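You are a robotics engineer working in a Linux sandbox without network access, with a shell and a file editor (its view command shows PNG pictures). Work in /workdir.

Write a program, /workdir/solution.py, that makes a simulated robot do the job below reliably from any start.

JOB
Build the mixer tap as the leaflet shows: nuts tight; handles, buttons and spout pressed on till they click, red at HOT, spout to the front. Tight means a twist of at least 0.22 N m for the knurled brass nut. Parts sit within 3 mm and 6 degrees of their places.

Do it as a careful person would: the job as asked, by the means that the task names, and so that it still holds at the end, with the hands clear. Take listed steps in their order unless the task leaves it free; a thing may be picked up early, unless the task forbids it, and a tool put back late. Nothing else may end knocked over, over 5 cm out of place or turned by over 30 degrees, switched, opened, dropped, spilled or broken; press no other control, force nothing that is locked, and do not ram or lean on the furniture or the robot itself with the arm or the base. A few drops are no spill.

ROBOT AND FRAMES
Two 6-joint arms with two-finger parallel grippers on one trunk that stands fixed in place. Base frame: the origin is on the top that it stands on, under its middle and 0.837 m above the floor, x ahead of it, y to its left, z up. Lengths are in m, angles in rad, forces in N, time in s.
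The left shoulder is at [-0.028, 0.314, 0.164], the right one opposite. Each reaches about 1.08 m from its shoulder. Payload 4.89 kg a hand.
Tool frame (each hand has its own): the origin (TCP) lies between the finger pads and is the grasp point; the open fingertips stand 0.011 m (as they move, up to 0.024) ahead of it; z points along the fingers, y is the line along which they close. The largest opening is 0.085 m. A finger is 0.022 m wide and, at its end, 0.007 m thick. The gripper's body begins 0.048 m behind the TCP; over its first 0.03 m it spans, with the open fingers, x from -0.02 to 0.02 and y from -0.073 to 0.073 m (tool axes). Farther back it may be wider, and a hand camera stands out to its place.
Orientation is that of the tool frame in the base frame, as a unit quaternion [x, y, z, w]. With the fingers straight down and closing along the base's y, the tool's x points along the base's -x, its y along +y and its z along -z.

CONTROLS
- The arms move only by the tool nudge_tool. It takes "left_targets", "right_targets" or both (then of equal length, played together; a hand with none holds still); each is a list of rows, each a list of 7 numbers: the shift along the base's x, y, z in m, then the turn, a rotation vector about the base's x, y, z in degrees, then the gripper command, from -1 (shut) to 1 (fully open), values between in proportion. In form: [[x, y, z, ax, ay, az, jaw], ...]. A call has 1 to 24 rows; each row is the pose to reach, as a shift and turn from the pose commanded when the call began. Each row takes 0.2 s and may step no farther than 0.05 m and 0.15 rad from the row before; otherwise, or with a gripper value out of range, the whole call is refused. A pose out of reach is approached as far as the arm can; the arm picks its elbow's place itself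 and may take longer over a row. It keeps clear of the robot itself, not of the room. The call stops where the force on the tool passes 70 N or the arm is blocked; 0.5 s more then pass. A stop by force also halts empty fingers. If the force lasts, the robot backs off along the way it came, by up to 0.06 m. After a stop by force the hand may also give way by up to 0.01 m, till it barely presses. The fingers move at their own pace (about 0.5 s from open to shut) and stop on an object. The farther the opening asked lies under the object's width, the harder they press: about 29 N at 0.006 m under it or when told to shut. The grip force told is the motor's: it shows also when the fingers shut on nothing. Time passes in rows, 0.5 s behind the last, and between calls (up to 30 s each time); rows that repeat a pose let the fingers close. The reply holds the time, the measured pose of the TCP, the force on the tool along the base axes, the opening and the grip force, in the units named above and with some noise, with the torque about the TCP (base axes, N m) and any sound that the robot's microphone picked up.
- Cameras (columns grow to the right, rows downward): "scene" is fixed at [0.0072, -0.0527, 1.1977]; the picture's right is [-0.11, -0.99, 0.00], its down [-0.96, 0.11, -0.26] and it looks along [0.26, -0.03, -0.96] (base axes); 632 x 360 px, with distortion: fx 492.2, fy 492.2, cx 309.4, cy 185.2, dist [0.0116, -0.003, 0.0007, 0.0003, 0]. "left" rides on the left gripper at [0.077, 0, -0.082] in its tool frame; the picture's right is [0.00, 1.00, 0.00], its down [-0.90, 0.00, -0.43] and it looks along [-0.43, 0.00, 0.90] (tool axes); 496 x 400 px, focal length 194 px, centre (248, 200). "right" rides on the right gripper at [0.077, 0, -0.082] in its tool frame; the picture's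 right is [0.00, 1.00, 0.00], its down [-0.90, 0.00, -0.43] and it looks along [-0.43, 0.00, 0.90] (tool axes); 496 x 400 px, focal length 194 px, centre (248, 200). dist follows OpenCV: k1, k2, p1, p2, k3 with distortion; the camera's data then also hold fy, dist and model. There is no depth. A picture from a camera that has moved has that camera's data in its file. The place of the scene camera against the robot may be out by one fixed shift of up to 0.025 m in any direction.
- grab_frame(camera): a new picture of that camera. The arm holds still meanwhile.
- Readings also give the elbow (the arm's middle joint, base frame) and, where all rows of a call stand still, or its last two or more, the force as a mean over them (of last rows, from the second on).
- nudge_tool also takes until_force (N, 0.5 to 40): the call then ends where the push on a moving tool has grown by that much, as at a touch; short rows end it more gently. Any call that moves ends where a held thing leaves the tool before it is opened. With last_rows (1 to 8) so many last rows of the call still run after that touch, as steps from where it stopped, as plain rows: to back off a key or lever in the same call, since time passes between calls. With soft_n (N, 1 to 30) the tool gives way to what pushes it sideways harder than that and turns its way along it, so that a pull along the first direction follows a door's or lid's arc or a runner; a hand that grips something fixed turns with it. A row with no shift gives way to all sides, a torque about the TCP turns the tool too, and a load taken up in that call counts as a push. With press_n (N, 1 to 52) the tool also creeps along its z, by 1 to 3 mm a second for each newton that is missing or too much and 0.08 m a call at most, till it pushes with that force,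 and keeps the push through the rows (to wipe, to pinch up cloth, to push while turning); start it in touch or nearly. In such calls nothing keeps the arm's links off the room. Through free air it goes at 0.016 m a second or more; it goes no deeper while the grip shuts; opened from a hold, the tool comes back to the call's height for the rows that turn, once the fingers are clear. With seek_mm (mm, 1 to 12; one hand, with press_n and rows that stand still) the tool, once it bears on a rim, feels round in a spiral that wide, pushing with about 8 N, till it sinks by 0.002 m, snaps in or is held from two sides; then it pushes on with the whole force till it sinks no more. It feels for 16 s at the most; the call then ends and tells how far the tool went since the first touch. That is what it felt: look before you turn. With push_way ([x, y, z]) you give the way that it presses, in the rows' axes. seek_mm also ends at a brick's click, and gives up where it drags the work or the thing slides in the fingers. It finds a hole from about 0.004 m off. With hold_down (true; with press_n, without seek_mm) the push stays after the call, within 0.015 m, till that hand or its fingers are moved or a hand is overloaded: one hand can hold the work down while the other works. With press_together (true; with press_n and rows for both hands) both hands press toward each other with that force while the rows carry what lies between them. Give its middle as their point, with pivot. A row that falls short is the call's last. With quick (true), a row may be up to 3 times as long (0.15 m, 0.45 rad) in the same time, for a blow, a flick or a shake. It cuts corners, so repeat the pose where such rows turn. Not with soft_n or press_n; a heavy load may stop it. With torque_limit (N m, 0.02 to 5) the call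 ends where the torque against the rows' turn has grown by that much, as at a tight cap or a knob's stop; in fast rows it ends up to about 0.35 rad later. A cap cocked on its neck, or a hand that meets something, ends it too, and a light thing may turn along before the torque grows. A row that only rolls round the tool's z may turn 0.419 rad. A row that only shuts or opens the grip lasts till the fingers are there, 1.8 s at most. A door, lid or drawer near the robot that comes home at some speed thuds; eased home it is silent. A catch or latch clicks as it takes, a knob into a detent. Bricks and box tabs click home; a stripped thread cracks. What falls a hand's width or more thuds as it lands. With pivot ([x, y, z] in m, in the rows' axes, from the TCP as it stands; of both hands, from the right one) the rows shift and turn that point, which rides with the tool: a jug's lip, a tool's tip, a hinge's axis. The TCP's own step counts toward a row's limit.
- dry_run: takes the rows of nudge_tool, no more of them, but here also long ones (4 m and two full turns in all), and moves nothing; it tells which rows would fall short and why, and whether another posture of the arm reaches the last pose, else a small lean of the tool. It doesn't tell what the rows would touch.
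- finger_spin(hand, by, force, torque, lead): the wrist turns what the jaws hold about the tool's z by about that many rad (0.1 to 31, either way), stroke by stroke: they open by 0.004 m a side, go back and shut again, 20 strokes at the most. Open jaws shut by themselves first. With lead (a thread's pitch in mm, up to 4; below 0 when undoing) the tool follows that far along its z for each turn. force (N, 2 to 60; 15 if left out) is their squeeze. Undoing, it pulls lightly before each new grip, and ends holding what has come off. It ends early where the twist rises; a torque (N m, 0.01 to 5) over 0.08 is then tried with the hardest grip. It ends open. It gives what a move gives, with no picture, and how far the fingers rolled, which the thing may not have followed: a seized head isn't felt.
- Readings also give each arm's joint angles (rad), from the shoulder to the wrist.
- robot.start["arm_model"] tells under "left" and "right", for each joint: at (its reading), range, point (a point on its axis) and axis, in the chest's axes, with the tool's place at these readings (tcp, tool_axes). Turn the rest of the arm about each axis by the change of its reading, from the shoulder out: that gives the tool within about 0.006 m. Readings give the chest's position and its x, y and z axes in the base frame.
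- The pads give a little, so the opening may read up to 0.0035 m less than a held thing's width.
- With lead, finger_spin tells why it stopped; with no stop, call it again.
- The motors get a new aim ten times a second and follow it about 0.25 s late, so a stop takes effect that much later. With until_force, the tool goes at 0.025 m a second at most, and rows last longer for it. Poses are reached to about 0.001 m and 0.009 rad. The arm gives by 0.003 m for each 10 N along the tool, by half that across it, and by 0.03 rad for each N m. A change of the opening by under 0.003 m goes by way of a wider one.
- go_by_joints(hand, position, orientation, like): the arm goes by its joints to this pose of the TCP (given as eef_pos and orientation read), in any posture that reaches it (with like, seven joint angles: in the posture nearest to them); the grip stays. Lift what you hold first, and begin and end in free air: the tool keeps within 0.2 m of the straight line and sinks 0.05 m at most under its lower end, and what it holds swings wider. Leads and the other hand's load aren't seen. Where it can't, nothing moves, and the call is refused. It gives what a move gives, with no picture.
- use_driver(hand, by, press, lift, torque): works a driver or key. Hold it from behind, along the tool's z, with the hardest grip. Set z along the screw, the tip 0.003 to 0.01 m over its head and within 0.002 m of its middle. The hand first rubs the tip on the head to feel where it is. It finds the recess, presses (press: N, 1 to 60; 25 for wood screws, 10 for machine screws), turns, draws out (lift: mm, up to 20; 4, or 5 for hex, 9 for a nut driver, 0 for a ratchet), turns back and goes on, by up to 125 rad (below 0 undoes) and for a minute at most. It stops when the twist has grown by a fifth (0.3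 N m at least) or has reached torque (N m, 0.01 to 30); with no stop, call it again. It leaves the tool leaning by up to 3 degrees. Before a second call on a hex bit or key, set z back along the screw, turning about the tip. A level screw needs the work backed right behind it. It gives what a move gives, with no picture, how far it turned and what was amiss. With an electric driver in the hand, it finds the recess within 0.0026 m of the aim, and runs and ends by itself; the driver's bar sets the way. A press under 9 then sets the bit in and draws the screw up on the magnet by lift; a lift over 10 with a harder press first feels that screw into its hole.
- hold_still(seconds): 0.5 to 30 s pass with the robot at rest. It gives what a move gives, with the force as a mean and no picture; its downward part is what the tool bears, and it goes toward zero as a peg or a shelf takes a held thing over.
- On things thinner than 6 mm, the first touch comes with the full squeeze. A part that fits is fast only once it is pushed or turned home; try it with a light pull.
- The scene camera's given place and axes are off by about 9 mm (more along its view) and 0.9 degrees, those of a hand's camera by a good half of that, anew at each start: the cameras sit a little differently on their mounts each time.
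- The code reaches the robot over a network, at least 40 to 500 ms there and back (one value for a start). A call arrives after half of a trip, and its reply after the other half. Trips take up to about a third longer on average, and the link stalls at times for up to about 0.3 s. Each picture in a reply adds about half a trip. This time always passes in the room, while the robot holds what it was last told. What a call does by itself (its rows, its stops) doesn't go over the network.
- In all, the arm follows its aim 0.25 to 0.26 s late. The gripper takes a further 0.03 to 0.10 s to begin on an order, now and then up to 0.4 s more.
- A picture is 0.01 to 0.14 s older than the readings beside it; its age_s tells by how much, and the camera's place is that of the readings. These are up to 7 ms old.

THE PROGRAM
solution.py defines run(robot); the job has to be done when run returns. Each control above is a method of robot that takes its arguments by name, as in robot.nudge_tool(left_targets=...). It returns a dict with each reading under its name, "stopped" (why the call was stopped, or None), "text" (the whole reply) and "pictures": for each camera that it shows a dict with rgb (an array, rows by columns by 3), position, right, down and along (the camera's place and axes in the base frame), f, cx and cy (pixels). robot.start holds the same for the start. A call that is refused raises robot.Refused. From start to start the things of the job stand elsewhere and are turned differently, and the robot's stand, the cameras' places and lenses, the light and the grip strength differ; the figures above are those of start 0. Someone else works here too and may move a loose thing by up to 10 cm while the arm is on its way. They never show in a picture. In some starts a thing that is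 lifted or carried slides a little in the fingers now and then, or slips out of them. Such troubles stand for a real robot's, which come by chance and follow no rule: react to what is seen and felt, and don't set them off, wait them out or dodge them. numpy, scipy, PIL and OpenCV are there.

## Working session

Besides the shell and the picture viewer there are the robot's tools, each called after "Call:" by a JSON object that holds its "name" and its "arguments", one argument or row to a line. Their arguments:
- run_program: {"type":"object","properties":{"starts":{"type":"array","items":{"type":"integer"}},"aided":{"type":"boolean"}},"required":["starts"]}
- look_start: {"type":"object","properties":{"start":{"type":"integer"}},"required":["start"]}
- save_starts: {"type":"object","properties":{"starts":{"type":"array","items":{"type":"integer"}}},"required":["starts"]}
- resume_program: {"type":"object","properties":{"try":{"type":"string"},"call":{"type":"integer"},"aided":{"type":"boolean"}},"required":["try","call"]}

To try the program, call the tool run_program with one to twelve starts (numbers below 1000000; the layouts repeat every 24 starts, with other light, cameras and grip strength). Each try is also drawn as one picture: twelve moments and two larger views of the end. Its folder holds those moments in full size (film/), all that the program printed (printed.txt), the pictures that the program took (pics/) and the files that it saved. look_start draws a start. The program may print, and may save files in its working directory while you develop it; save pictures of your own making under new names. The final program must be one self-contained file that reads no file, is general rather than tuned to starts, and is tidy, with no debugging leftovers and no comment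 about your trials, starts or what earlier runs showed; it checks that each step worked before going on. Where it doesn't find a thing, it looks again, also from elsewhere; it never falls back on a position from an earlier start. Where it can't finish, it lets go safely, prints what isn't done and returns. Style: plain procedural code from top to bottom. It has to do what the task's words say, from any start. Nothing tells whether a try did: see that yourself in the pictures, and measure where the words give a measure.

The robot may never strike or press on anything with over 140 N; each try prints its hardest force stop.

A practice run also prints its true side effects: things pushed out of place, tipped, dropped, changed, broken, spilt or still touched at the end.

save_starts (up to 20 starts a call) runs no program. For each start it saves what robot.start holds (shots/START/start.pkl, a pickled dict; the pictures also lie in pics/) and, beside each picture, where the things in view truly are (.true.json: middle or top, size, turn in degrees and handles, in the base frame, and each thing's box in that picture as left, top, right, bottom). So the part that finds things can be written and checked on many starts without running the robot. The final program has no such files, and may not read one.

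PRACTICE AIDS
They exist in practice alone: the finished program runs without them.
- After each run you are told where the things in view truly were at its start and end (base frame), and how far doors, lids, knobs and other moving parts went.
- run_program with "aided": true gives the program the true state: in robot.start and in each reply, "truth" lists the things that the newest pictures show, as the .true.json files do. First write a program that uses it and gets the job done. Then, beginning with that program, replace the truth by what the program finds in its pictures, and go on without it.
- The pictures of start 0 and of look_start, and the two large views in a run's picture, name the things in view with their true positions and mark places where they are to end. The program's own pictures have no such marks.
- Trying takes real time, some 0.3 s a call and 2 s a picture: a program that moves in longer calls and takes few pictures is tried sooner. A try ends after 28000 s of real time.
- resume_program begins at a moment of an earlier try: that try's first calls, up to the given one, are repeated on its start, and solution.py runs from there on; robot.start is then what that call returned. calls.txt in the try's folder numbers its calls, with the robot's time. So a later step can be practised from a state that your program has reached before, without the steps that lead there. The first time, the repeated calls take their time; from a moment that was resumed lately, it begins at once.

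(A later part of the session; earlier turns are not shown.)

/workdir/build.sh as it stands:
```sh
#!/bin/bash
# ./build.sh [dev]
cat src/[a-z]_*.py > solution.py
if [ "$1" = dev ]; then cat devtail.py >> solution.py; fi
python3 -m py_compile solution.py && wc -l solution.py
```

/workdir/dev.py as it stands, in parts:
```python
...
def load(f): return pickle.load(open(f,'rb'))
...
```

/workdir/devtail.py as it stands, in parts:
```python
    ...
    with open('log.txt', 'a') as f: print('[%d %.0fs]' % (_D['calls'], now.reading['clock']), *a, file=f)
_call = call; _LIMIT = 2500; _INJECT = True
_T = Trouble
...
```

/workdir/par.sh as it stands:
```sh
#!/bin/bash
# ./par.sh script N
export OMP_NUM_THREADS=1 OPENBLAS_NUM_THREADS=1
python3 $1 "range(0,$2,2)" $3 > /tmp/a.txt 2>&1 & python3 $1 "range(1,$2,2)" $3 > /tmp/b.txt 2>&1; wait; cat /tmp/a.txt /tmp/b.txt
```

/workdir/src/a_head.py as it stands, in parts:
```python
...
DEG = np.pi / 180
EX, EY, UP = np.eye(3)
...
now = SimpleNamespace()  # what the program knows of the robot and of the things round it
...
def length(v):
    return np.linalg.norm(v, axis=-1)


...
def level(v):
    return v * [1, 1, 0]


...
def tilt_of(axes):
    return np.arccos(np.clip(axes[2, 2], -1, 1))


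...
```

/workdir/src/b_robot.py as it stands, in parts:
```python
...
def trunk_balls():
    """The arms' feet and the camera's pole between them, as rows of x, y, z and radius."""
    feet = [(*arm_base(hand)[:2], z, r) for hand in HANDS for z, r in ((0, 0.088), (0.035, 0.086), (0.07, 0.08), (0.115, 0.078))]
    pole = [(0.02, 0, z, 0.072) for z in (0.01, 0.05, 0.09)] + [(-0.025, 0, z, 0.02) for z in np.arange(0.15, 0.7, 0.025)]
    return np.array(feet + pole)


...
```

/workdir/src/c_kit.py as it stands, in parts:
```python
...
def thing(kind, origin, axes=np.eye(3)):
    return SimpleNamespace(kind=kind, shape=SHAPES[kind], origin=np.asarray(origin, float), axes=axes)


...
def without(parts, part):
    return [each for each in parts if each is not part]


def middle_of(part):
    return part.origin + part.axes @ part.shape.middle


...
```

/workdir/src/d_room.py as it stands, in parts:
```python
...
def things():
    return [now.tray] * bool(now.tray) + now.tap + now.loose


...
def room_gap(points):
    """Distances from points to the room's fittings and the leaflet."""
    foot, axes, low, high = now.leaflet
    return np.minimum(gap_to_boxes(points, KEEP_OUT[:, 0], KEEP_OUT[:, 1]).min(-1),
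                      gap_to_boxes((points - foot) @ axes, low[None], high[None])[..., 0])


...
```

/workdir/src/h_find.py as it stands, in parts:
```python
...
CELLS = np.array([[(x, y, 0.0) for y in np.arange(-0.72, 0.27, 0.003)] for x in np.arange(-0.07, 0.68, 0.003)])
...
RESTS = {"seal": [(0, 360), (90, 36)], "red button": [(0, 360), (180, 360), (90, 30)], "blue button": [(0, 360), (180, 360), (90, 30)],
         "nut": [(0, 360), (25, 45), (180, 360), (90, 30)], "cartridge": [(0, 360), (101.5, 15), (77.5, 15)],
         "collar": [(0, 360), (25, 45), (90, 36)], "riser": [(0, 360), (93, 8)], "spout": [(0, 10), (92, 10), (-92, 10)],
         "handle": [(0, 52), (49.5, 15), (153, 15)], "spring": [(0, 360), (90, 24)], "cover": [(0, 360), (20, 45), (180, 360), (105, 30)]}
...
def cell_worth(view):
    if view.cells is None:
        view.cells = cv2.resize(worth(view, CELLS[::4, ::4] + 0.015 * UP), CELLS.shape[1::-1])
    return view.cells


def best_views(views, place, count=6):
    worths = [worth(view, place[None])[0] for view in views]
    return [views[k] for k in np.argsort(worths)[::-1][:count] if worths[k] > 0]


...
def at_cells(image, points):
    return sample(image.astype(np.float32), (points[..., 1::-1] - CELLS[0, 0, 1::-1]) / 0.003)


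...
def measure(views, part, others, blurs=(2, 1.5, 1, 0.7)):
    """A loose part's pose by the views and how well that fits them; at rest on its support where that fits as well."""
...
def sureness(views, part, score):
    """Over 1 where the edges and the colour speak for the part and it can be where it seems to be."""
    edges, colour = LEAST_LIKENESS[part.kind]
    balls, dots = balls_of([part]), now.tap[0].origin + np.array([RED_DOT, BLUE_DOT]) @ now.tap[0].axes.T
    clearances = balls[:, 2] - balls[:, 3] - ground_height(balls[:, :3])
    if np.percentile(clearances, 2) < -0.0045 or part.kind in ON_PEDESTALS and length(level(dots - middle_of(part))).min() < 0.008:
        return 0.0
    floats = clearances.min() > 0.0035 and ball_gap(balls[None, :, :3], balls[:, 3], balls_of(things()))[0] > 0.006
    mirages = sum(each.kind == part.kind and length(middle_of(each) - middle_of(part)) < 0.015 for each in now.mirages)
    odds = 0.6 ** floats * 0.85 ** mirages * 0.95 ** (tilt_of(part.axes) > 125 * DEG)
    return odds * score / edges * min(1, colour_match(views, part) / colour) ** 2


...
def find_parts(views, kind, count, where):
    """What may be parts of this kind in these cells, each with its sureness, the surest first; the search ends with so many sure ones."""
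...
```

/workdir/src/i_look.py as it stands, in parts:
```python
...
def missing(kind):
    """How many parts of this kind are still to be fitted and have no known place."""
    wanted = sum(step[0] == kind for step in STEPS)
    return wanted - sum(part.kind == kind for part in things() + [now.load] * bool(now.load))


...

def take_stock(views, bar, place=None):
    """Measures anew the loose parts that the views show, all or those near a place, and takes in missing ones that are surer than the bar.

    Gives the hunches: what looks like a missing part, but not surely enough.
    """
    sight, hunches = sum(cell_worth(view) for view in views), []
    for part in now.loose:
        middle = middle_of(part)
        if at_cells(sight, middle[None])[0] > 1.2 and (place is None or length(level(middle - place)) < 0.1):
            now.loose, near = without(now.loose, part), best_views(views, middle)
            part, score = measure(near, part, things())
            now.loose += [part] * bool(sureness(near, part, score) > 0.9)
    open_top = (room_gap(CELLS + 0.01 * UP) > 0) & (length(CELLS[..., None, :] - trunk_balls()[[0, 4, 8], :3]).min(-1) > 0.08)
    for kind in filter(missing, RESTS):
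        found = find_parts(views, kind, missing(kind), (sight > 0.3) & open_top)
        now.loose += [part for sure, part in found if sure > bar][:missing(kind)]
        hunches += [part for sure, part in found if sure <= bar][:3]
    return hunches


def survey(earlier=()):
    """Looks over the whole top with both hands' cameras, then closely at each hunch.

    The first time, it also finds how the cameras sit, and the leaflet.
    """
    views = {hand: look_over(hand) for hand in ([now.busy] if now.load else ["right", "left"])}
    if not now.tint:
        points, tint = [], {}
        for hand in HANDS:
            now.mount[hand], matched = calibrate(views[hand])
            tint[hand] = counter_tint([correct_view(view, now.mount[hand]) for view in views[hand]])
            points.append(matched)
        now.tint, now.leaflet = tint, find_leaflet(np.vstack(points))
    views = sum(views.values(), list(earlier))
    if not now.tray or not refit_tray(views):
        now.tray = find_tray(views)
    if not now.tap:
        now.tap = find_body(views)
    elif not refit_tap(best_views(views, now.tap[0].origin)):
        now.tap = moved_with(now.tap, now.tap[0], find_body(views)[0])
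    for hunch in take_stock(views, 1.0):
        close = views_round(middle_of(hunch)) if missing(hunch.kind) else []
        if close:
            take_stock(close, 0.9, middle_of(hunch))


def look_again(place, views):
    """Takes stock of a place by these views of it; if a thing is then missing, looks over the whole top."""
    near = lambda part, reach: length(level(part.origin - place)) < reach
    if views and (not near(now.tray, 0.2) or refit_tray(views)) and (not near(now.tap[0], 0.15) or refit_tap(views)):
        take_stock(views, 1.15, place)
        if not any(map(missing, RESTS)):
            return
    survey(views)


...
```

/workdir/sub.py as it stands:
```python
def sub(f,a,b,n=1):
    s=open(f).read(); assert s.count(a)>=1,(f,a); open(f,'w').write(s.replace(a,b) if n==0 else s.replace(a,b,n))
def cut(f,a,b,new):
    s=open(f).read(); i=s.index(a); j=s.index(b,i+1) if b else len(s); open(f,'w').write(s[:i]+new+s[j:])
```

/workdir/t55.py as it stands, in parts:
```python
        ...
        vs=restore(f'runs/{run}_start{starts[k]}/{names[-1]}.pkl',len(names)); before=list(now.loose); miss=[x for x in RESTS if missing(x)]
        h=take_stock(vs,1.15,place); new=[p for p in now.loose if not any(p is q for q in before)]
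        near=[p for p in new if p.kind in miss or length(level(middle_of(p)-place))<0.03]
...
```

View /workdir/v/a.png

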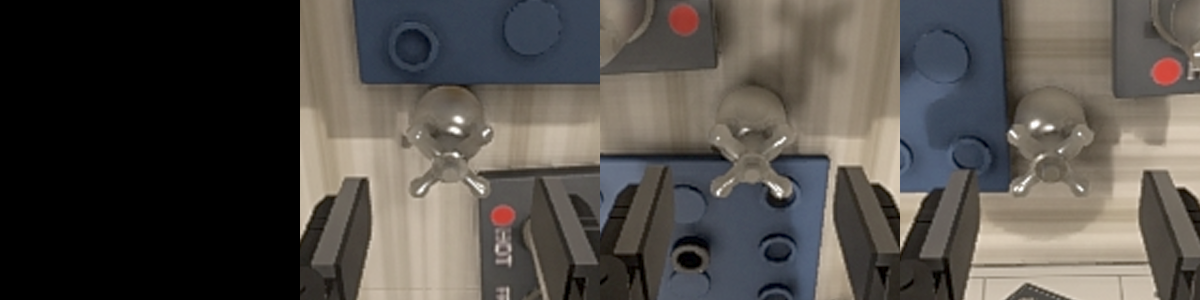

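```bash
cd /workdir && cat > /tmp/e4.py <<'EOF'
import sys; sys.path.insert(0,'.')
from sub import *
I,H='src/i_look.py','src/h_find.py'
cut(I,'def take_stock(','def survey(','''def take_stock(views, bar, place=None):
    """Measures anew the loose parts that the views show, all or those near a place, and takes in missing ones that are surer than the bar.

    Away from the place the bar is higher. Gives the hunches: what looks like a missing part, but not surely enough.
    """
    def is_near(part):
        return place is None or length(level(middle_of(part) - place)) < 0.1

    sight, hunches = sum(cell_worth(view) for view in views), []
    for part in now.loose:
        middle = middle_of(part)
        if at_cells(sight, middle[None])[0] > 1.2 and is_near(part):
            now.loose, near = without(now.loose, part), best_views(views, middle)
            part, score = measure(near, part, things())
            now.loose += [part] * bool(sureness(near, part, score) > 0.9)
    open_top = (room_gap(CELLS + 0.01 * UP) > 0) & (length(CELLS[..., None, :] - trunk_balls()[[0, 4, 8], :3]).min(-1) > 0.08)
    for kind in filter(missing, RESTS):
        found = [(sure - (bar if is_near(part) else 1.2), part) for sure, part in find_parts(views, kind, missing(kind), (sight > 0.3) & open_top)]
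        found.sort(key=lambda pair: -pair[0])
        now.loose += [part for surplus, part in found if surplus > 0][:missing(kind)]
        hunches += [part for surplus, part in found if surplus <= 0][:3]
    return hunches


''')
sub(I,'take_stock(views, 1.15, place)','take_stock(views, 0.97, place)')
sub(H,'''    odds = 0.6 ** floats * 0.85 ** mirages * 0.95 ** (tilt_of(part.axes) > 125 * DEG)
''','''    remote = max(min(length(level(middle_of(part) - slab.origin)) for slab in (now.tray, now.tap[0])) - 0.25, 0)
    odds = 0.6 ** floats * 0.85 ** mirages * 0.95 ** (tilt_of(part.axes) > 125 * DEG) * (1 - 0.7 * remote)
''')
sub('t55.py','take_stock(vs,1.15,place)','take_stock(vs,0.97,place)')
sub('devtail.py','_LIMIT = 2500; _INJECT = True','_LIMIT = 2400; _INJECT = False')
EOF
python3 /tmp/e4.py; python3 - <<'EOF'
import pickle,numpy as np
L=pickle.load(open('layouts.pkl','rb'))
print(type(L), len(L))
it = L.items() if isinstance(L,dict) else enumerate(L)
for k,T in it:
    T=list(T.values()) if isinstance(T,dict) else T
    try:
        c=[np.array(t['centre'][:2]) for t in T if t['name'] in('mixer body','blue parts board')]
        d=[(round(min(np.linalg.norm(np.array(t['centre'][:2])-x) for x in c),2),t['name'][:9]) for t in T if 'leaflet' not in t['name']]
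        print(k,sorted(d)[-1],end='; ')
    except Exception as e: print(k,e,T[:1]); break
EOF
cat flow.py | head -60
```

```text
<class 'dict'> 24
0 (np.float64(0.56), 'valve car'); 1 (np.float64(0.57), 'black col'); 2 (np.float64(0.54), 'knurled b'); 3 (np.float64(0.5), 'knurled b'); 4 (np.float64(0.5), 'coil spri'); 5 (np.float64(0.47), 'knurled b'); 6 (np.float64(0.58), 'bell cove'); 7 (np.float64(0.51), 'knurled b'); 8 (np.float64(0.61), 'coil spri'); 9 (np.float64(0.5), 'coil spri'); 10 (np.float64(0.55), 'knurled b'); 11 (np.float64(0.54), 'black col'); 12 (np.float64(0.52), 'knurled b'); 13 (np.float64(0.46), 'cross han'); 14 (np.float64(0.52), 'coil spri'); 15 (np.float64(0.51), 'knurled b'); 16 (np.float64(0.54), 'bell cove'); 17 (np.float64(0.51), 'knurled b'); 18 (np.float64(0.52), 'black col'); 19 (np.float64(0.49), 'knurled b'); 20 (np.float64(0.47), 'coil spri'); 21 (np.float64(0.51), 'black col'); 22 (np.float64(0.56), 'black col'); 23 (np.float64(0.53), 'coil spri'); # whole flow on a kinematic stand-in with stubbed vision:  python3 flow.py "range(0,14)"
import sys,pickle,time,glob,os
G={}; exec(compile(open('solution.py').read(),'solution.py','exec'),G); globals().update({k:v for k,v in G.items() if k!='__name__'})
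RUNS=sorted(glob.glob('runs/02[56]_*')); load=lambda f:pickle.load(open(f,'rb'))
class Fake:
    Refused=KeyboardInterrupt
    def __init__(s,start): s.r={k:v for k,v in start.items() if k not in('pictures','truth')}; s.start=dict(s.r); s.t=0; s.calls=0; s.turn=0; s.w=0
    def grab_frame(s,camera):
        tcp,tool=pose_of(camera); A=tool@np.array([[0,1,0],[-.9,0,-.43],[-.43,0,.9]]).T
        return dict(pictures={camera:dict(rgb=np.zeros((400,496,3),np.uint8),right=A[:,0],down=A[:,1],along=A[:,2],position=tcp+tool@[.077,0,-.082],f=193.5,cx=248,cy=200)})
    def hold_still(s,seconds): s.t+=seconds; s.calls+=1; return s.r
    def nudge_tool(s,**kw):
        h='left' if 'left_targets' in kw else 'right'; rows=np.array(kw[h+'_targets']); assert len(rows)<=24
        d=np.diff(np.vstack([np.zeros(7),rows]),axis=0); assert length(d[:,:3]).max()<=0.05 and length(d[:,3:6]).max()*DEG<=(0.45 if 'quick' in kw else 0.15),(length(d[:,:3]).max(),length(d[:,3:6]).max()*DEG)
        s.r=dict(s.r); s.r['stopped']=None; s.r['heard']=None; s.r['text']=''; s.r[h+'_torque']=[0,0,0.3*(s.turn>1080)]; row=rows[-1].copy()
        if 'torque_limit' in kw:
            s.turn+=abs(row[5])
            if s.turn>1080: row=rows[0].copy(); s.r['stopped']='torque'; s.r[h+'_torque']=[0,0,kw['torque_limit']]
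        p=np.array(s.r[h+'_eef_pos'])+row[:3]; R=turn(row[3:6]*DEG)@Rotation.from_quat(s.r[h+'_orientation']).as_matrix()
        if now.load and kw.get('until_force',9)<=3.5 and row[2]<0:
            f=p+R@now.load.origin; z=SEATS[now.load.kind][1] if stack_under(f) else float(ground_height(f))
            if f[2]<z: p[2]+=z-f[2]; s.r['stopped']='touch'; s.r['heard']='snap'
        q=joints_for(h,p,R); assert not np.isnan(q[0]),(p,R)
        s.r[h+'_eef_pos']=p; s.r[h+'_orientation']=Rotation.from_matrix(R).as_quat(); s.r[h+'_joint angles']=np.insert(q,2,0)
        w=(rows[-1,6]+1)/2*0.085; s.r[h+'_grip_width']=w if w>0.001 else s.w
        s.t+=0.7+(max(len(rows)*.2,length(rows[-1,:3])/0.025) if 'until_force' in kw else len(rows)*.2); s.calls+=1; s.r['clock']=s.t; return s.r
G['fit']=lambda v,p,*a,**k:(p,0.8); G['slide']=lambda v,p,*a,**k:p; G['sureness']=lambda *a:1.3; G['look_again']=lambda *a:None
G['colour_match']=lambda *a:0.8
G['pickle']=SimpleNamespace(dump=lambda *a:0); G['open']=lambda f,m:open(f'/tmp/flow{os.getpid()}.txt' if f=='log.txt' else '/dev/null',m)
_t,_n=G['take'],G['tighten']
def tk(p): F.w=GRIPS[hold_for(p.part)][0]; _t(p)
def tn(s): F.w=0.035; F.turn=0; _n(s)
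G['shows_seated']=lambda *a:True; G['seal_shows']=lambda *a:True
G['take'],G['tighten']=tk,tn; G['_INJECT']=False
for i in eval(sys.argv[1]):
    X=load(f'cache/things{i}.pk'); n=int(RUNS[i].split('start')[1])%24; F=Fake(load(f'shots/{n}/start.pkl')); t0=time.time()
    def sv(*a):
        if now.tap: return
        G['look_over']('right'); G['look_over']('left'); now.leaflet=X[-1]; P=[thing(*x) for x in X[:-1]]; now.tray,now.tap,now.loose=P[0],P[1:5],P[5:]
    G['survey']=sv; lf=f'/tmp/flow{os.getpid()}.txt'; open(lf,'w'); G['run'](F); L=open(lf).read(); os.rename(lf,f'/tmp/flow_{i}.txt')
    print(i,n,'sim %d calls %d cpu %d'%(F.t,F.calls,time.time()-t0),len(now.tap)-4,[l[-70:] for l in L.split('\n') if 'TROUBLE' in l][:6],L[L.index('Traceback'):][-(500 if i<2 else 100):] if 'Traceback' in L else '',flush=True)
```

```bash
cd /workdir && python3 - <<'EOF'
import pickle,numpy as np,glob
from dev import *
o=[]
for i in range(14):
    X=load(f'cache/things{i}.pk'); P=[thing(*x) for x in X[:-1]]
    o.append(max(min(length(level(middle_of(p)-s.origin)) for s in P[:2]) for p in P[5:]))
print(np.round(o,2))
EOF
./build.sh dev && time timeout 400 ./par.sh flow.py 4
```

```text
[0.24 0.22 0.25 0.23 0.24 0.25 0.22 0.23 0.25 0.23 0.19 0.27 0.22 0.26]
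2091 solution.py
The tap is built.
0 0 sim 1105 calls 568 cpu 52 18 [] 
The tap is built.
2 1 sim 1123 calls 579 cpu 54 18 [] 
The tap is built.
1 7 sim 1052 calls 556 cpu 48 18 [] 
The tap is built.
3 2 sim 1055 calls 550 cpu 58 18 [] 
real	1m47.813s
user	3m29.651s
sys	0m2.994s
```

```bash
cd /workdir && cp -r src old/src_038
```

```text
(no output)
```

Call:
{"name": "run_program", "arguments": {
  "starts": [481,485,486,487,488,489,490,492,493,494,496,497],
  "aided": true
}}

```text
start 481: the program ran to its end; ended at 2062 s after 1169 calls; force stops 0; side effects: none; picture: runs/038_start481/film.png
truly, at the start (base frame, m): mixer body middle [0.341, -0.046, 0.029], turned -104.0 degrees; orange seal middle [0.197, -0.285, 0.022], turned -90.0 degrees; orange seal middle [0.197, -0.345, 0.022], turned -90.0 degrees; orange seal middle [0.197, -0.405, 0.022], turned -90.0 degrees; valve cartridge middle [0.329, -0.212, 0.026], turned 27.0 degrees; bell cover middle [0.452, -0.318, 0.017], turned -64.0 degrees; valve cartridge middle [0.203, -0.169, 0.026], turned 86.0 degrees; bell cover middle [0.487, -0.507, 0.017], turned -51.0 degrees; riser pipe middle [0.392, -0.38, 0.061], turned -90.0 degrees; coil spring middle [0.113, -0.303, 0.012], turned 90.0 degrees; black collar middle [0.14, -0.584, 0.005], turned 176.0 degrees; knurled brass nut middle [0.141, -0.205, 0.007], turned -156.0 degrees; knurled brass nut middle [0.253, -0.313, 0.017], turned 8.0 degrees; knurled brass nut middle [0.457, -0.215, 0.007], turned 18.0 degrees; cross handle middle [0.327, -0.441, 0.025], turned -90.0 degrees; red button middle [0.197, -0.465, 0.024], turned -90.0 degrees
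truly, at the end (base frame, m): mixer body middle [0.341, -0.046, 0.029], turned -105.0 degrees; bell cover middle [0.36, 0.027, 0.065], turned -49.0 degrees; bell cover middle [0.321, -0.12, 0.063], turned 1.0 degrees; riser pipe middle [0.34, -0.047, 0.1], turned -76.0 degrees; coil spring middle [0.342, -0.048, 0.094], turned 33.0 degrees; black collar middle [0.341, -0.048, 0.129], turned -34.0 degrees; knurled brass nut middle [0.341, -0.046, 0.056], turned -143.0 degrees; cross handle middle [0.321, -0.12, 0.096], turned -104.0 degrees; red button middle [0.36, 0.027, 0.112], turned 14.0 degrees; cross handle middle [0.36, 0.027, 0.097], turned -15.0 degrees; blue button middle [0.321, -0.12, 0.111], turned 30.0 degrees; swan neck middle [0.291, -0.035, 0.197], turned -104.0 degrees; tap nozzle middle [0.491, 0.318, 0.211], turned to -0.0 degrees (shut 0.0, open 28.0); checked cloth middle [0.212, 0.213, 0.01]; tap hose middle [0.595, 0.311, 0.346], turned to -0.0 degrees (shut 0.0, open 22.0); tap lever middle [0.609, 0.305, 0.123], turned to 0.0 degrees (shut 0.0, open 90.0)
truly, parts that move: tap nozzle turns from 0 (shut) to 28 (open) degrees: -0 at the start, -0 to -0 on the way, -0 at the end; tap hose turns from 0 (shut) to 22 (open) degrees: -0 at the start, -0 to -0 on the way, -0 at the end; tap lever turns from 0 (shut) to 90 (open) degrees: 0 at the start, 0 to 0 on the way, 0 at the end
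The tap is built.

start 485: the program ran to its end; ended at 1623 s after 926 calls; force stops 0; side effects: none; picture: runs/038_start485/film.png
truly, at the start (base frame, m): mixer body middle [0.337, -0.049, 0.028], turned -89.0 degrees; orange seal middle [0.247, -0.235, 0.022], turned -90.0 degrees; orange seal middle [0.247, -0.295, 0.022], turned -90.0 degrees; orange seal middle [0.247, -0.355, 0.022], turned -90.0 degrees; valve cartridge middle [0.499, -0.162, 0.026], turned 76.0 degrees; bell cover middle [0.463, -0.014, 0.017], turned 46.0 degrees; valve cartridge middle [0.344, -0.178, 0.016], turned 8.0 degrees; bell cover middle [0.24, -0.021, 0.017], turned -6.0 degrees; riser pipe middle [0.442, -0.33, 0.061], turned -90.0 degrees; coil spring middle [0.193, -0.46, 0.03], turned 63.0 degrees; black collar middle [0.186, -0.258, 0.005], turned -80.0 degrees; knurled brass nut middle [0.224, -0.101, 0.007], turned 156.0 degrees; knurled brass nut middle [0.506, -0.33, 0.007], turned -54.0 degrees; knurled brass nut middle [0.556, -0.463, 0.007], turned -118.0 degrees; cross handle middle [0.359, -0.376, 0.025], turned 107.0 degrees; red button middle [0.247, -0.415, 0.024], turned -90.0 degrees
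truly, at the end (base frame, m): mixer body middle [0.337, -0.048, 0.028], turned -89.0 degrees; bell cover middle [0.337, -0.125, 0.063], turned 19.0 degrees; bell cover middle [0.336, 0.027, 0.063], turned -6.0 degrees; knurled brass nut middle [0.337, -0.048, 0.056], turned -124.0 degrees; cross handle middle [0.336, 0.028, 0.096], turned 90.0 degrees; red button middle [0.336, 0.028, 0.11], turned -60.0 degrees; cross handle middle [0.338, -0.124, 0.096], turned 0.0 degrees; blue button middle [0.338, -0.124, 0.11], turned -75.0 degrees; swan neck middle [0.285, -0.049, 0.196], turned -89.0 degrees; checked cloth middle [0.262, 0.263, 0.01]; tap nozzle middle [0.541, 0.368, 0.211], turned to -0.0 degrees (shut 0.0, open 28.0); tap lever middle [0.659, 0.355, 0.123], turned to 0.0 degrees (shut 0.0, open 90.0); tap spout middle [0.699, 0.354, 0.238], turned to -0.0 degrees (shut 0.0, open 60.0)
truly, parts that move: tap nozzle turns from 0 (shut) to 28 (open) degrees: -0 at the start, -0 to -0 on the way, -0 at the end; tap lever turns from 0 (shut) to 90 (open) degrees: 0 at the start, 0 to 0 on the way, 0 at the end; tap spout turns from 0 (shut) to 60 (open) degrees: -0 at the start, -0 to -0 on the way, -0 at the end
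The tap is built.

start 486: the program ran to its end; ended at 2402 s after 1188 calls; force stops 0; side effects: none; picture: runs/038_start486/film.png
truly, at the start (base frame, m): mixer body middle [0.224, -0.008, 0.028], turned 112.0 degrees; orange seal middle [0.247, -0.235, 0.022], turned -90.0 degrees; orange seal middle [0.247, -0.295, 0.022], turned -90.0 degrees; orange seal middle [0.247, -0.355, 0.022], turned -90.0 degrees; valve cartridge middle [0.306, -0.39, 0.036], turned -73.0 degrees; bell cover middle [0.193, -0.473, 0.022], turned 179.0 degrees; valve cartridge middle [0.515, -0.167, 0.026], turned 125.0 degrees; bell cover middle [0.494, -0.517, 0.017], turned -87.0 degrees; riser pipe middle [0.442, -0.33, 0.061], turned -90.0 degrees; coil spring middle [0.498, -0.405, 0.03], turned 139.0 degrees; black collar middle [0.316, -0.531, 0.005], turned -74.0 degrees; knurled brass nut middle [0.19, -0.316, 0.007], turned 123.0 degrees; knurled brass nut middle [0.422, -0.063, 0.007], turned -27.0 degrees; knurled brass nut middle [0.448, -0.14, 0.007], turned -100.0 degrees; cross handle middle [0.377, -0.391, 0.025], turned -90.0 degrees; red button middle [0.247, -0.415, 0.024], turned -90.0 degrees
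truly, at the end (base frame, m): mixer body middle [0.223, -0.007, 0.028], turned 112.0 degrees; bell cover middle [0.195, 0.062, 0.063], turned -165.0 degrees; bell cover middle [0.252, -0.077, 0.063], turned -28.0 degrees; riser pipe middle [0.224, -0.007, 0.099], turned -90.0 degrees; coil spring middle [0.498, -0.405, 0.03], turned 139.0 degrees; black collar middle [0.316, -0.531, 0.005], turned -74.0 degrees; knurled brass nut middle [0.223, -0.007, 0.056], turned 130.0 degrees; cross handle middle [0.252, -0.078, 0.096], turned -68.0 degrees; red button middle [0.345, -0.171, 0.005], turned -146.0 degrees; cross handle middle [0.195, 0.063, 0.096], turned 22.0 degrees; blue button middle [0.247, -0.475, 0.024], turned -90.0 degrees; swan neck middle [0.442, -0.434, 0.072], turned 0.0 degrees; blue parts board middle [0.345, -0.355, 0.022], turned -90.0 degrees; checked cloth middle [0.262, 0.263, 0.01]; tap nozzle middle [0.541, 0.368, 0.211], turned to -0.0 degrees (shut 0.0, open 28.0); mixer tap leaflet middle [0.645, -0.115, 0.133], turned -90.0 degrees
truly, parts that move: tap nozzle turns from 0 (shut) to 28 (open) degrees: -0 at the start, -0 to -0 on the way, -0 at the end
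CRASH

start 487: the program ran to its end; ended at 1295 s after 784 calls; force stops 0; side effects: none; picture: runs/038_start487/film.png
truly, at the start (base frame, m): mixer body middle [0.423, -0.061, 0.028], turned -59.0 degrees; orange seal middle [0.248, -0.235, 0.022], turned -90.0 degrees; orange seal middle [0.248, -0.295, 0.022], turned -90.0 degrees; orange seal middle [0.248, -0.355, 0.022], turned -90.0 degrees; valve cartridge middle [0.274, -0.002, 0.026], turned -45.0 degrees; bell cover middle [0.378, -0.24, 0.027], turned -90.0 degrees; valve cartridge middle [0.509, -0.305, 0.026], turned 50.0 degrees; bell cover middle [0.513, -0.491, 0.017], turned -128.0 degrees; riser pipe middle [0.443, -0.33, 0.061], turned -90.0 degrees; coil spring middle [0.192, -0.3, 0.03], turned 8.0 degrees; black collar middle [0.19, -0.393, 0.005], turned -54.0 degrees; knurled brass nut middle [0.215, -0.124, 0.007], turned -103.0 degrees; knurled brass nut middle [0.495, -0.372, 0.007], turned -127.0 degrees; knurled brass nut middle [0.211, -0.528, 0.007], turned -39.0 degrees; cross handle middle [0.387, -0.399, 0.025], turned 174.0 degrees; red button middle [0.248, -0.415, 0.024], turned -90.0 degrees
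truly, at the end (base frame, m): mixer body middle [0.423, -0.061, 0.028], turned -59.0 degrees; orange seal middle [0.425, -0.062, 0.051], turned -123.0 degrees; valve cartridge middle [0.384, 0.005, 0.074], turned -31.0 degrees; bell cover middle [0.378, -0.24, 0.027], turned -90.0 degrees; valve cartridge middle [0.462, -0.126, 0.074], turned 50.0 degrees; bell cover middle [0.513, -0.491, 0.017], turned -128.0 degrees; riser pipe middle [0.349, -0.142, 0.051], turned -94.0 degrees; black collar middle [0.19, -0.393, 0.005], turned -54.0 degrees; knurled brass nut middle [0.495, -0.372, 0.007], turned -127.0 degrees; knurled brass nut middle [0.211, -0.528, 0.007], turned -39.0 degrees; cross handle middle [0.387, -0.399, 0.025], turned 174.0 degrees; red button middle [0.248, -0.415, 0.024], turned -90.0 degrees; cross handle middle [0.392, -0.494, 0.025], turned 170.0 degrees; blue button middle [0.248, -0.475, 0.024], turned -90.0 degrees; swan neck middle [0.443, -0.434, 0.072], turned 0.0 degrees; checked cloth middle [0.262, 0.263, 0.01]
Stopped, as something is in the way of the hand. Not done: riser in the middle, nut at HOT, nut at COLD, nut in the middle, cover at HOT, cover at COLD, handle at HOT, handle at COLD, red button at HOT, blue button at COLD, spring in the middle, collar in the middle, spout in the middle

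start 488: the program ran to its end; ended at 2296 s after 1270 calls; force stops 0; side effects: spray tipped; spray was pushed out of place; picture: runs/038_start488/film.png
truly, at the start (base frame, m): mixer body middle [0.288, 0.097, 0.028], turned -34.0 degrees; orange seal middle [0.247, -0.185, 0.022], turned -90.0 degrees; orange seal middle [0.247, -0.245, 0.022], turned -90.0 degrees; orange seal middle [0.247, -0.305, 0.022], turned -90.0 degrees; valve cartridge middle [0.532, -0.393, 0.009], turned 51.0 degrees; bell cover middle [0.19, -0.349, 0.017], turned 70.0 degrees; valve cartridge middle [0.517, -0.28, 0.026], turned -146.0 degrees; bell cover middle [0.193, -0.146, 0.017], turned -111.0 degrees; riser pipe middle [0.442, -0.28, 0.061], turned -90.0 degrees; coil spring middle [0.447, -0.49, 0.03], turned -159.0 degrees; black collar middle [0.312, -0.367, 0.015], turned -90.0 degrees; knurled brass nut middle [0.289, -0.156, 0.017], turned 88.0 degrees; knurled brass nut middle [0.365, -0.159, 0.017], turned -154.0 degrees; knurled brass nut middle [0.468, 0.07, 0.007], turned -39.0 degrees; cross handle middle [0.377, -0.341, 0.025], turned -90.0 degrees; red button middle [0.247, -0.365, 0.024], turned -90.0 degrees
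truly, at the end (base frame, m): mixer body middle [0.288, 0.096, 0.028], turned -34.0 degrees; valve cartridge middle [0.35, 0.054, 0.074], turned -42.0 degrees; bell cover middle [0.19, -0.349, 0.017], turned 70.0 degrees; valve cartridge middle [0.225, 0.139, 0.074], turned -131.0 degrees; bell cover middle [0.193, -0.146, 0.017], turned -111.0 degrees; riser pipe middle [0.288, 0.096, 0.099], turned -45.0 degrees; coil spring middle [0.447, -0.49, 0.03], turned -159.0 degrees; black collar middle [0.312, -0.367, 0.015], turned -90.0 degrees; knurled brass nut middle [0.351, 0.054, 0.056], turned 86.0 degrees; knurled brass nut middle [0.225, 0.139, 0.056], turned -124.0 degrees; knurled brass nut middle [0.531, 0.248, -0.185], turned -3.0 degrees; cross handle middle [0.377, -0.341, 0.025], turned -90.0 degrees; red button middle [0.247, -0.365, 0.024], turned -90.0 degrees; cross handle middle [0.377, -0.42, 0.025], turned -90.0 degrees; blue button middle [0.247, -0.425, 0.024], turned -90.0 degrees; swan neck middle [0.442, -0.384, 0.072], turned 0.0 degrees
Stopped, as no nut can be got hold of. Not done: nut in the middle, cover at HOT, cover at COLD, handle at HOT, handle at COLD, red button at HOT, blue button at COLD, spring in the middle, collar in the middle, spout in the middle

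start 489: the program ran to its end; ended at 2404 s after 1099 calls; force stops 0; side effects: none; picture: runs/038_start489/film.png
truly, at the start (base frame, m): mixer body middle [0.315, 0.0, 0.028], turned -4.0 degrees; orange seal middle [0.247, -0.235, 0.022], turned -90.0 degrees; orange seal middle [0.247, -0.295, 0.022], turned -90.0 degrees; orange seal middle [0.247, -0.355, 0.022], turned -90.0 degrees; valve cartridge middle [0.472, -0.175, 0.026], turned 114.0 degrees; bell cover middle [0.352, -0.213, 0.027], turned -134.0 degrees; valve cartridge middle [0.481, -0.117, 0.026], turned 12.0 degrees; bell cover middle [0.502, -0.335, 0.017], turned 145.0 degrees; riser pipe middle [0.442, -0.33, 0.061], turned -90.0 degrees; coil spring middle [0.187, -0.48, 0.03], turned 17.0 degrees; black collar middle [0.592, -0.389, 0.005], turned -137.0 degrees; knurled brass nut middle [0.232, -0.138, 0.007], turned 57.0 degrees; knurled brass nut middle [0.188, -0.243, 0.007], turned 48.0 degrees; knurled brass nut middle [0.19, -0.403, 0.007], turned 174.0 degrees; cross handle middle [0.377, -0.391, 0.025], turned -90.0 degrees; red button middle [0.247, -0.415, 0.024], turned -90.0 degrees
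truly, at the end (base frame, m): mixer body middle [0.314, 0.001, 0.028], turned -4.0 degrees; bell cover middle [0.39, -0.003, 0.063], turned -85.0 degrees; bell cover middle [0.238, 0.006, 0.063], turned 144.0 degrees; riser pipe middle [0.314, 0.0, 0.099], turned -75.0 degrees; coil spring middle [0.315, 0.0, 0.093], turned 77.0 degrees; black collar middle [0.313, 0.0, 0.128], turned -59.0 degrees; knurled brass nut middle [0.314, 0.001, 0.056], turned 171.0 degrees; cross handle middle [0.238, 0.006, 0.096], turned -94.0 degrees; red button middle [0.238, 0.006, 0.11], turned -49.0 degrees; cross handle middle [0.39, -0.004, 0.096], turned -4.0 degrees; blue button middle [0.39, -0.004, 0.11], turned -90.0 degrees; swan neck middle [0.234, -0.138, 0.01], turned -169.0 degrees; blue parts board middle [0.345, -0.355, 0.022], turned -90.0 degrees; top counter drawer middle [0.137, -0.264, -0.152], slid to 0.0 (shut 0.0, open 0.38); checked cloth middle [0.262, 0.263, 0.01]; mixer tap leaflet middle [0.645, -0.115, 0.133], turned -90.0 degrees
truly, parts that move: top counter drawer slides from 0 (shut) to 380 (open) mm: 0 at the start, 0 to 0 on the way, 0 at the end
CRASH

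start 490: the program ran to its end; ended at 1517 s after 825 calls; force stops 0; side effects: none; picture: runs/038_start490/film.png
truly, at the start (base frame, m): mixer body middle [0.329, 0.029, 0.028], turned -178.0 degrees; orange seal middle [0.247, -0.295, 0.022], turned -90.0 degrees; orange seal middle [0.247, -0.355, 0.022], turned -90.0 degrees; valve cartridge middle [0.502, -0.386, 0.026], turned -10.0 degrees; bell cover middle [0.506, -0.224, 0.017], turned -12.0 degrees; valve cartridge middle [0.185, -0.322, 0.026], turned 139.0 degrees; bell cover middle [0.32, -0.074, 0.017], turned -88.0 degrees; riser pipe middle [0.442, -0.33, 0.061], turned -90.0 degrees; coil spring middle [0.199, -0.224, 0.03], turned -165.0 degrees; black collar middle [0.486, -0.307, 0.01], turned 9.0 degrees; knurled brass nut middle [0.191, -0.505, 0.007], turned 44.0 degrees; knurled brass nut middle [0.467, -0.15, 0.007], turned -101.0 degrees; knurled brass nut middle [0.209, -0.135, 0.007], turned -102.0 degrees; cross handle middle [0.377, -0.391, 0.025], turned -90.0 degrees; red button middle [0.247, -0.415, 0.024], turned -90.0 degrees; cross handle middle [0.377, -0.47, 0.025], turned -90.0 degrees
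truly, at the end (base frame, m): mixer body middle [0.329, 0.028, 0.028], turned -178.0 degrees; bell cover middle [0.252, 0.025, 0.063], turned 34.0 degrees; bell cover middle [0.405, 0.032, 0.063], turned -88.0 degrees; coil spring middle [0.329, 0.028, 0.093], turned -139.0 degrees; black collar middle [0.328, 0.029, 0.128], turned 2.0 degrees; knurled brass nut middle [0.329, 0.028, 0.056], turned 131.0 degrees; cross handle middle [0.253, 0.025, 0.096], turned 2.0 degrees; red button middle [0.405, 0.031, 0.11], turned -59.0 degrees; cross handle middle [0.405, 0.031, 0.096], turned 3.0 degrees; blue button middle [0.253, 0.025, 0.11], turned -75.0 degrees; swan neck middle [0.327, 0.08, 0.196], turned -178.0 degrees; checked cloth middle [0.262, 0.263, 0.01]; tap nozzle middle [0.541, 0.368, 0.211], turned to -0.0 degrees (shut 0.0, open 28.0); tap hose middle [0.645, 0.361, 0.346], turned to -0.0 degrees (shut 0.0, open 22.0); tap lever middle [0.659, 0.355, 0.123], turned to 0.0 degrees (shut 0.0, open 90.0); tap spout middle [0.699, 0.354, 0.238], turned to -0.0 degrees (shut 0.0, open 60.0)
truly, parts that move: tap nozzle turns from 0 (shut) to 28 (open) degrees: -0 at the start, -0 to -0 on the way, -0 at the end; top counter drawer slides from 0 (shut) to 380 (open) mm: 0 at the start, 0 to 0 on the way, 0 at the end; tap hose turns from 0 (shut) to 22 (open) degrees: -0 at the start, -0 to -0 on the way, -0 at the end; tap lever turns from 0 (shut) to 90 (open) degrees: 0 at the start, 0 to 0 on the way, 0 at the end; tap spout turns from 0 (shut) to 60 (open) degrees: -0 at the start, -0 to -0 on the way, -0 at the end
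The tap is built.

start 492: the program ran to its end; ended at 1838 s after 843 calls; force stops 0; side effects: none; picture: runs/038_start492/film.png
truly, at the start (base frame, m): mixer body middle [0.257, -0.015, 0.028], turned -30.0 degrees; orange seal middle [0.247, -0.295, 0.022], turned -90.0 degrees; orange seal middle [0.247, -0.355, 0.022], turned -90.0 degrees; valve cartridge middle [0.201, -0.249, 0.026], turned -84.0 degrees; bell cover middle [0.481, -0.129, 0.017], turned -45.0 degrees; valve cartridge middle [0.256, -0.528, 0.026], turned -151.0 degrees; bell cover middle [0.336, -0.164, 0.017], turned -172.0 degrees; riser pipe middle [0.442, -0.33, 0.061], turned -90.0 degrees; coil spring middle [0.513, -0.256, 0.012], turned -90.0 degrees; black collar middle [0.197, -0.333, 0.005], turned 68.0 degrees; knurled brass nut middle [0.44, -0.021, 0.007], turned 51.0 degrees; knurled brass nut middle [0.53, -0.458, 0.007], turned 29.0 degrees; knurled brass nut middle [0.202, -0.387, 0.013], turned -175.0 degrees; cross handle middle [0.377, -0.391, 0.025], turned -90.0 degrees; red button middle [0.247, -0.415, 0.024], turned -90.0 degrees; cross handle middle [0.377, -0.47, 0.025], turned -90.0 degrees
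truly, at the end (base frame, m): mixer body middle [0.256, -0.015, 0.028], turned -30.0 degrees; bell cover middle [0.191, 0.024, 0.063], turned -60.0 degrees; bell cover middle [0.322, -0.054, 0.063], turned -157.0 degrees; coil spring middle [0.256, -0.016, 0.093], turned -146.0 degrees; black collar middle [0.256, -0.015, 0.128], turned 84.0 degrees; knurled brass nut middle [0.256, -0.015, 0.056], turned -147.0 degrees; cross handle middle [0.191, 0.024, 0.096], turned -120.0 degrees; red button middle [0.191, 0.024, 0.11], turned -75.0 degrees; cross handle middle [0.322, -0.053, 0.096], turned -31.0 degrees; blue button middle [0.322, -0.053, 0.11], turned -45.0 degrees; swan neck middle [0.231, -0.059, 0.196], turned -30.0 degrees; checked cloth middle [0.262, 0.263, 0.01]; tap nozzle middle [0.541, 0.368, 0.211], turned to -0.0 degrees (shut 0.0, open 28.0); tap hose middle [0.645, 0.361, 0.346], turned to -0.0 degrees (shut 0.0, open 22.0); tap lever middle [0.659, 0.355, 0.123], turned to 0.0 degrees (shut 0.0, open 90.0); tap spout middle [0.699, 0.354, 0.238], turned to -0.0 degrees (shut 0.0, open 60.0)
truly, parts that move: tap nozzle turns from 0 (shut) to 28 (open) degrees: -0 at the start, -0 to -0 on the way, -0 at the end; top counter drawer slides from 0 (shut) to 380 (open) mm: 0 at the start, 0 to 0 on the way, 0 at the end; tap hose turns from 0 (shut) to 22 (open) degrees: -0 at the start, -0 to -0 on the way, -0 at the end; tap lever turns from 0 (shut) to 90 (open) degrees: 0 at the start, 0 to 0 on the way, 0 at the end; tap spout turns from 0 (shut) to 60 (open) degrees: -0 at the start, -0 to -0 on the way, -0 at the end
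The tap is built.

start 493: the program ran to its end; ended at 1729 s after 801 calls; force stops 0; side effects: none; picture: runs/038_start493/film.png
truly, at the start (base frame, m): mixer body middle [0.281, -0.027, 0.028], turned 34.0 degrees; orange seal middle [0.253, -0.237, 0.022], turned -95.0 degrees; orange seal middle [0.248, -0.297, 0.022], turned -95.0 degrees; orange seal middle [0.243, -0.357, 0.022], turned -95.0 degrees; valve cartridge middle [0.526, -0.372, 0.009], turned -97.0 degrees; bell cover middle [0.495, -0.113, 0.017], turned -108.0 degrees; valve cartridge middle [0.381, -0.28, 0.036], turned -115.0 degrees; bell cover middle [0.491, -0.421, 0.017], turned -92.0 degrees; riser pipe middle [0.44, -0.347, 0.061], turned -95.0 degrees; coil spring middle [0.348, -0.218, 0.04], turned 165.0 degrees; black collar middle [0.301, -0.457, 0.015], turned 103.0 degrees; knurled brass nut middle [0.188, -0.341, 0.007], turned -54.0 degrees; knurled brass nut middle [0.298, -0.331, 0.017], turned 42.0 degrees; knurled brass nut middle [0.209, -0.259, 0.014], turned -10.0 degrees; cross handle middle [0.37, -0.403, 0.025], turned -95.0 degrees; red button middle [0.238, -0.416, 0.024], turned -95.0 degrees
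truly, at the end (base frame, m): mixer body middle [0.28, -0.026, 0.028], turned 34.0 degrees; bell cover middle [0.218, -0.07, 0.063], turned -122.0 degrees; bell cover middle [0.343, 0.017, 0.063], turned -32.0 degrees; riser pipe middle [0.28, -0.026, 0.099], turned -94.0 degrees; coil spring middle [0.282, -0.026, 0.093], turned -149.0 degrees; black collar middle [0.28, -0.027, 0.128], turned -166.0 degrees; knurled brass nut middle [0.28, -0.026, 0.056], turned 11.0 degrees; cross handle middle [0.343, 0.016, 0.096], turned -56.0 degrees; red button middle [0.217, -0.069, 0.11], turned -95.0 degrees; cross handle middle [0.217, -0.069, 0.096], turned 35.0 degrees; blue button middle [0.343, 0.016, 0.11], turned -5.0 degrees; swan neck middle [0.309, -0.069, 0.196], turned 34.0 degrees; checked cloth middle [0.262, 0.263, 0.01]; tap nozzle middle [0.541, 0.368, 0.211], turned to -0.0 degrees (shut 0.0, open 28.0); tap hose middle [0.645, 0.361, 0.346], turned to -0.0 degrees (shut 0.0, open 22.0); tap lever middle [0.659, 0.356, 0.123], turned to 0.0 degrees (shut 0.0, open 90.0)
truly, parts that move: top counter drawer slides from 0 (shut) to 380 (open) mm: 0 at the start, 0 to 0 on the way, 0 at the end; tap nozzle turns from 0 (shut) to 28 (open) degrees: -0 at the start, -0 to -0 on the way, -0 at the end; tap hose turns from 0 (shut) to 22 (open) degrees: -0 at the start, -0 to -0 on the way, -0 at the end; tap lever turns from 0 (shut) to 90 (open) degrees: 0 at the start, 0 to 0 on the way, 0 at the end
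The tap is built.

start 494: the program ran to its end; ended at 2405 s after 1192 calls; force stops 0; side effects: cloth was pushed out of place; picture: runs/038_start494/film.png
truly, at the start (base frame, m): mixer body middle [0.327, -0.119, 0.028], turned -94.0 degrees; orange seal middle [0.248, -0.335, 0.022], turned -90.0 degrees; orange seal middle [0.248, -0.395, 0.022], turned -90.0 degrees; valve cartridge middle [0.489, -0.258, 0.026], turned -90.0 degrees; bell cover middle [0.333, -0.296, 0.024], turned 171.0 degrees; valve cartridge middle [0.488, -0.548, 0.027], turned -134.0 degrees; bell cover middle [0.445, -0.145, 0.017], turned 120.0 degrees; riser pipe middle [0.443, -0.43, 0.061], turned -90.0 degrees; coil spring middle [0.319, -0.636, 0.03], turned 132.0 degrees; black collar middle [0.231, -0.268, 0.005], turned 162.0 degrees; knurled brass nut middle [0.511, -0.362, 0.007], turned 23.0 degrees; knurled brass nut middle [0.518, -0.487, 0.007], turned -52.0 degrees; knurled brass nut middle [0.186, -0.529, 0.007], turned 119.0 degrees; cross handle middle [0.377, -0.491, 0.025], turned -90.0 degrees; red button middle [0.248, -0.515, 0.024], turned -90.0 degrees; cross handle middle [0.377, -0.57, 0.025], turned -90.0 degrees
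truly, at the end (base frame, m): mixer body middle [0.326, -0.12, 0.028], turned -94.0 degrees; bell cover middle [0.321, -0.195, 0.063], turned -178.0 degrees; bell cover middle [0.331, -0.044, 0.063], turned 150.0 degrees; riser pipe middle [0.326, -0.12, 0.099], turned -45.0 degrees; coil spring middle [0.326, -0.12, 0.093], turned -135.0 degrees; black collar middle [0.326, -0.121, 0.128], turned -180.0 degrees; knurled brass nut middle [0.326, -0.12, 0.056], turned -139.0 degrees; cross handle middle [0.321, -0.195, 0.096], turned -4.0 degrees; red button middle [0.331, -0.044, 0.11], turned 16.0 degrees; cross handle middle [0.331, -0.044, 0.096], turned -4.0 degrees; blue button middle [0.321, -0.195, 0.11], turned 15.0 degrees; swan neck middle [0.226, -0.355, 0.019], turned 168.0 degrees; tap nozzle middle [0.541, 0.268, 0.211], turned to -0.0 degrees (shut 0.0, open 28.0); blue parts board middle [0.345, -0.455, 0.022], turned -90.0 degrees; cleaner spray head middle [0.092, -0.828, 0.116], turned -20.0 degrees; cleaner spray trigger middle [0.07, -0.82, 0.177], turned to -0.0 degrees (shut 0.0, open 22.0)
truly, parts that move: tap nozzle turns from 0 (shut) to 28 (open) degrees: -0 at the start, -0 to -0 on the way, -0 at the end; cleaner spray trigger turns from 0 (shut) to 22 (open) degrees: -0 at the start, -0 to -0 on the way, -0 at the end
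CRASH

start 496: the program ran to its end; ended at 2401 s after 1053 calls; force stops 0; side effects: none; picture: runs/038_start496/film.png
truly, at the start (base frame, m): mixer body middle [0.212, -0.005, 0.028], turned -171.0 degrees; orange seal middle [0.247, -0.235, 0.022], turned -90.0 degrees; orange seal middle [0.247, -0.295, 0.022], turned -90.0 degrees; orange seal middle [0.247, -0.355, 0.022], turned -90.0 degrees; valve cartridge middle [0.418, -0.103, 0.026], turned -41.0 degrees; bell cover middle [0.484, -0.005, 0.017], turned 58.0 degrees; valve cartridge middle [0.437, -0.173, 0.026], turned 34.0 degrees; bell cover middle [0.507, -0.461, 0.017], turned 110.0 degrees; riser pipe middle [0.442, -0.33, 0.061], turned -90.0 degrees; coil spring middle [0.184, -0.488, 0.012], turned 95.0 degrees; black collar middle [0.189, -0.277, 0.005], turned -134.0 degrees; knurled brass nut middle [0.239, -0.164, 0.007], turned 25.0 degrees; knurled brass nut middle [0.493, -0.314, 0.007], turned -38.0 degrees; knurled brass nut middle [0.384, -0.156, 0.007], turned 88.0 degrees; cross handle middle [0.377, -0.391, 0.025], turned -90.0 degrees; red button middle [0.247, -0.415, 0.024], turned -90.0 degrees
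truly, at the end (base frame, m): mixer body middle [0.21, -0.003, 0.028], turned -171.0 degrees; bell cover middle [0.286, 0.009, 0.063], turned 73.0 degrees; bell cover middle [0.135, -0.015, 0.063], turned 164.0 degrees; riser pipe middle [0.211, -0.003, 0.099], turned -90.0 degrees; coil spring middle [0.211, -0.003, 0.093], turned -134.0 degrees; black collar middle [0.189, -0.277, 0.005], turned -134.0 degrees; knurled brass nut middle [0.21, -0.003, 0.056], turned -130.0 degrees; cross handle middle [0.135, -0.014, 0.096], turned 99.0 degrees; swan neck middle [0.443, -0.44, 0.072], turned 0.0 degrees; mixer tap leaflet middle [0.639, -0.123, 0.133], turned -89.0 degrees; blue parts board middle [0.346, -0.361, 0.022], turned -90.0 degrees
CRASH

start 497: the program ran to its end; ended at 1906 s after 983 calls; force stops 0; side effects: none; picture: runs/038_start497/film.png
truly, at the start (base frame, m): mixer body middle [0.396, -0.096, 0.029], turned -101.0 degrees; orange seal middle [0.248, -0.335, 0.022], turned -90.0 degrees; orange seal middle [0.248, -0.395, 0.022], turned -90.0 degrees; bell cover middle [0.501, -0.367, 0.017], turned -76.0 degrees; valve cartridge middle [0.216, -0.286, 0.026], turned -141.0 degrees; bell cover middle [0.51, -0.531, 0.017], turned 161.0 degrees; riser pipe middle [0.443, -0.43, 0.061], turned -90.0 degrees; coil spring middle [0.352, -0.372, 0.04], turned -114.0 degrees; black collar middle [0.292, -0.507, 0.015], turned 171.0 degrees; knurled brass nut middle [0.478, -0.275, 0.007], turned -119.0 degrees; knurled brass nut middle [0.23, -0.221, 0.007], turned -49.0 degrees; knurled brass nut middle [0.197, -0.566, 0.007], turned -175.0 degrees; cross handle middle [0.378, -0.491, 0.025], turned -90.0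 degrees; red button middle [0.248, -0.515, 0.024], turned -90.0 degrees; cross handle middle [0.378, -0.57, 0.025], turned -90.0 degrees; blue button middle [0.248, -0.575, 0.024], turned -90.0 degrees
truly, at the end (base frame, m): mixer body middle [0.395, -0.097, 0.029], turned -102.0 degrees; valve cartridge middle [0.378, -0.172, 0.075], turned 40.0 degrees; bell cover middle [0.411, -0.024, 0.065], turned -31.0 degrees; valve cartridge middle [0.411, -0.023, 0.076], turned -115.0 degrees; bell cover middle [0.379, -0.172, 0.063], turned -154.0 degrees; riser pipe middle [0.395, -0.098, 0.1], turned -45.0 degrees; coil spring middle [0.396, -0.098, 0.094], turned -54.0 degrees; black collar middle [0.395, -0.098, 0.129], turned -116.0 degrees; knurled brass nut middle [0.41, -0.023, 0.057], turned -105.0 degrees; knurled brass nut middle [0.379, -0.172, 0.056], turned -52.0 degrees; knurled brass nut middle [0.395, -0.097, 0.056], turned -101.0 degrees; cross handle middle [0.379, -0.172, 0.096], turned -11.0 degrees; red button middle [0.41, -0.024, 0.112], turned 15.0 degrees; cross handle middle [0.41, -0.023, 0.097], turned -12.0 degrees; blue button middle [0.379, -0.172, 0.111], turned 15.0 degrees; swan neck middle [0.345, -0.088, 0.197], turned -102.0 degrees
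truly, parts that move: tap nozzle turns from 0 (shut) to 28 (open) degrees: -0 at the start, -0 to -0 on the way, -0 at the end; tap hose turns from 0 (shut) to 22 (open) degrees: -0 at the start, -0 to -0 on the way, -0 at the end; top counter drawer slides from 0 (shut) to 380 (open) mm: 0 at the start, 0 to 0 on the way, 0 at the end
The tap is built.
```

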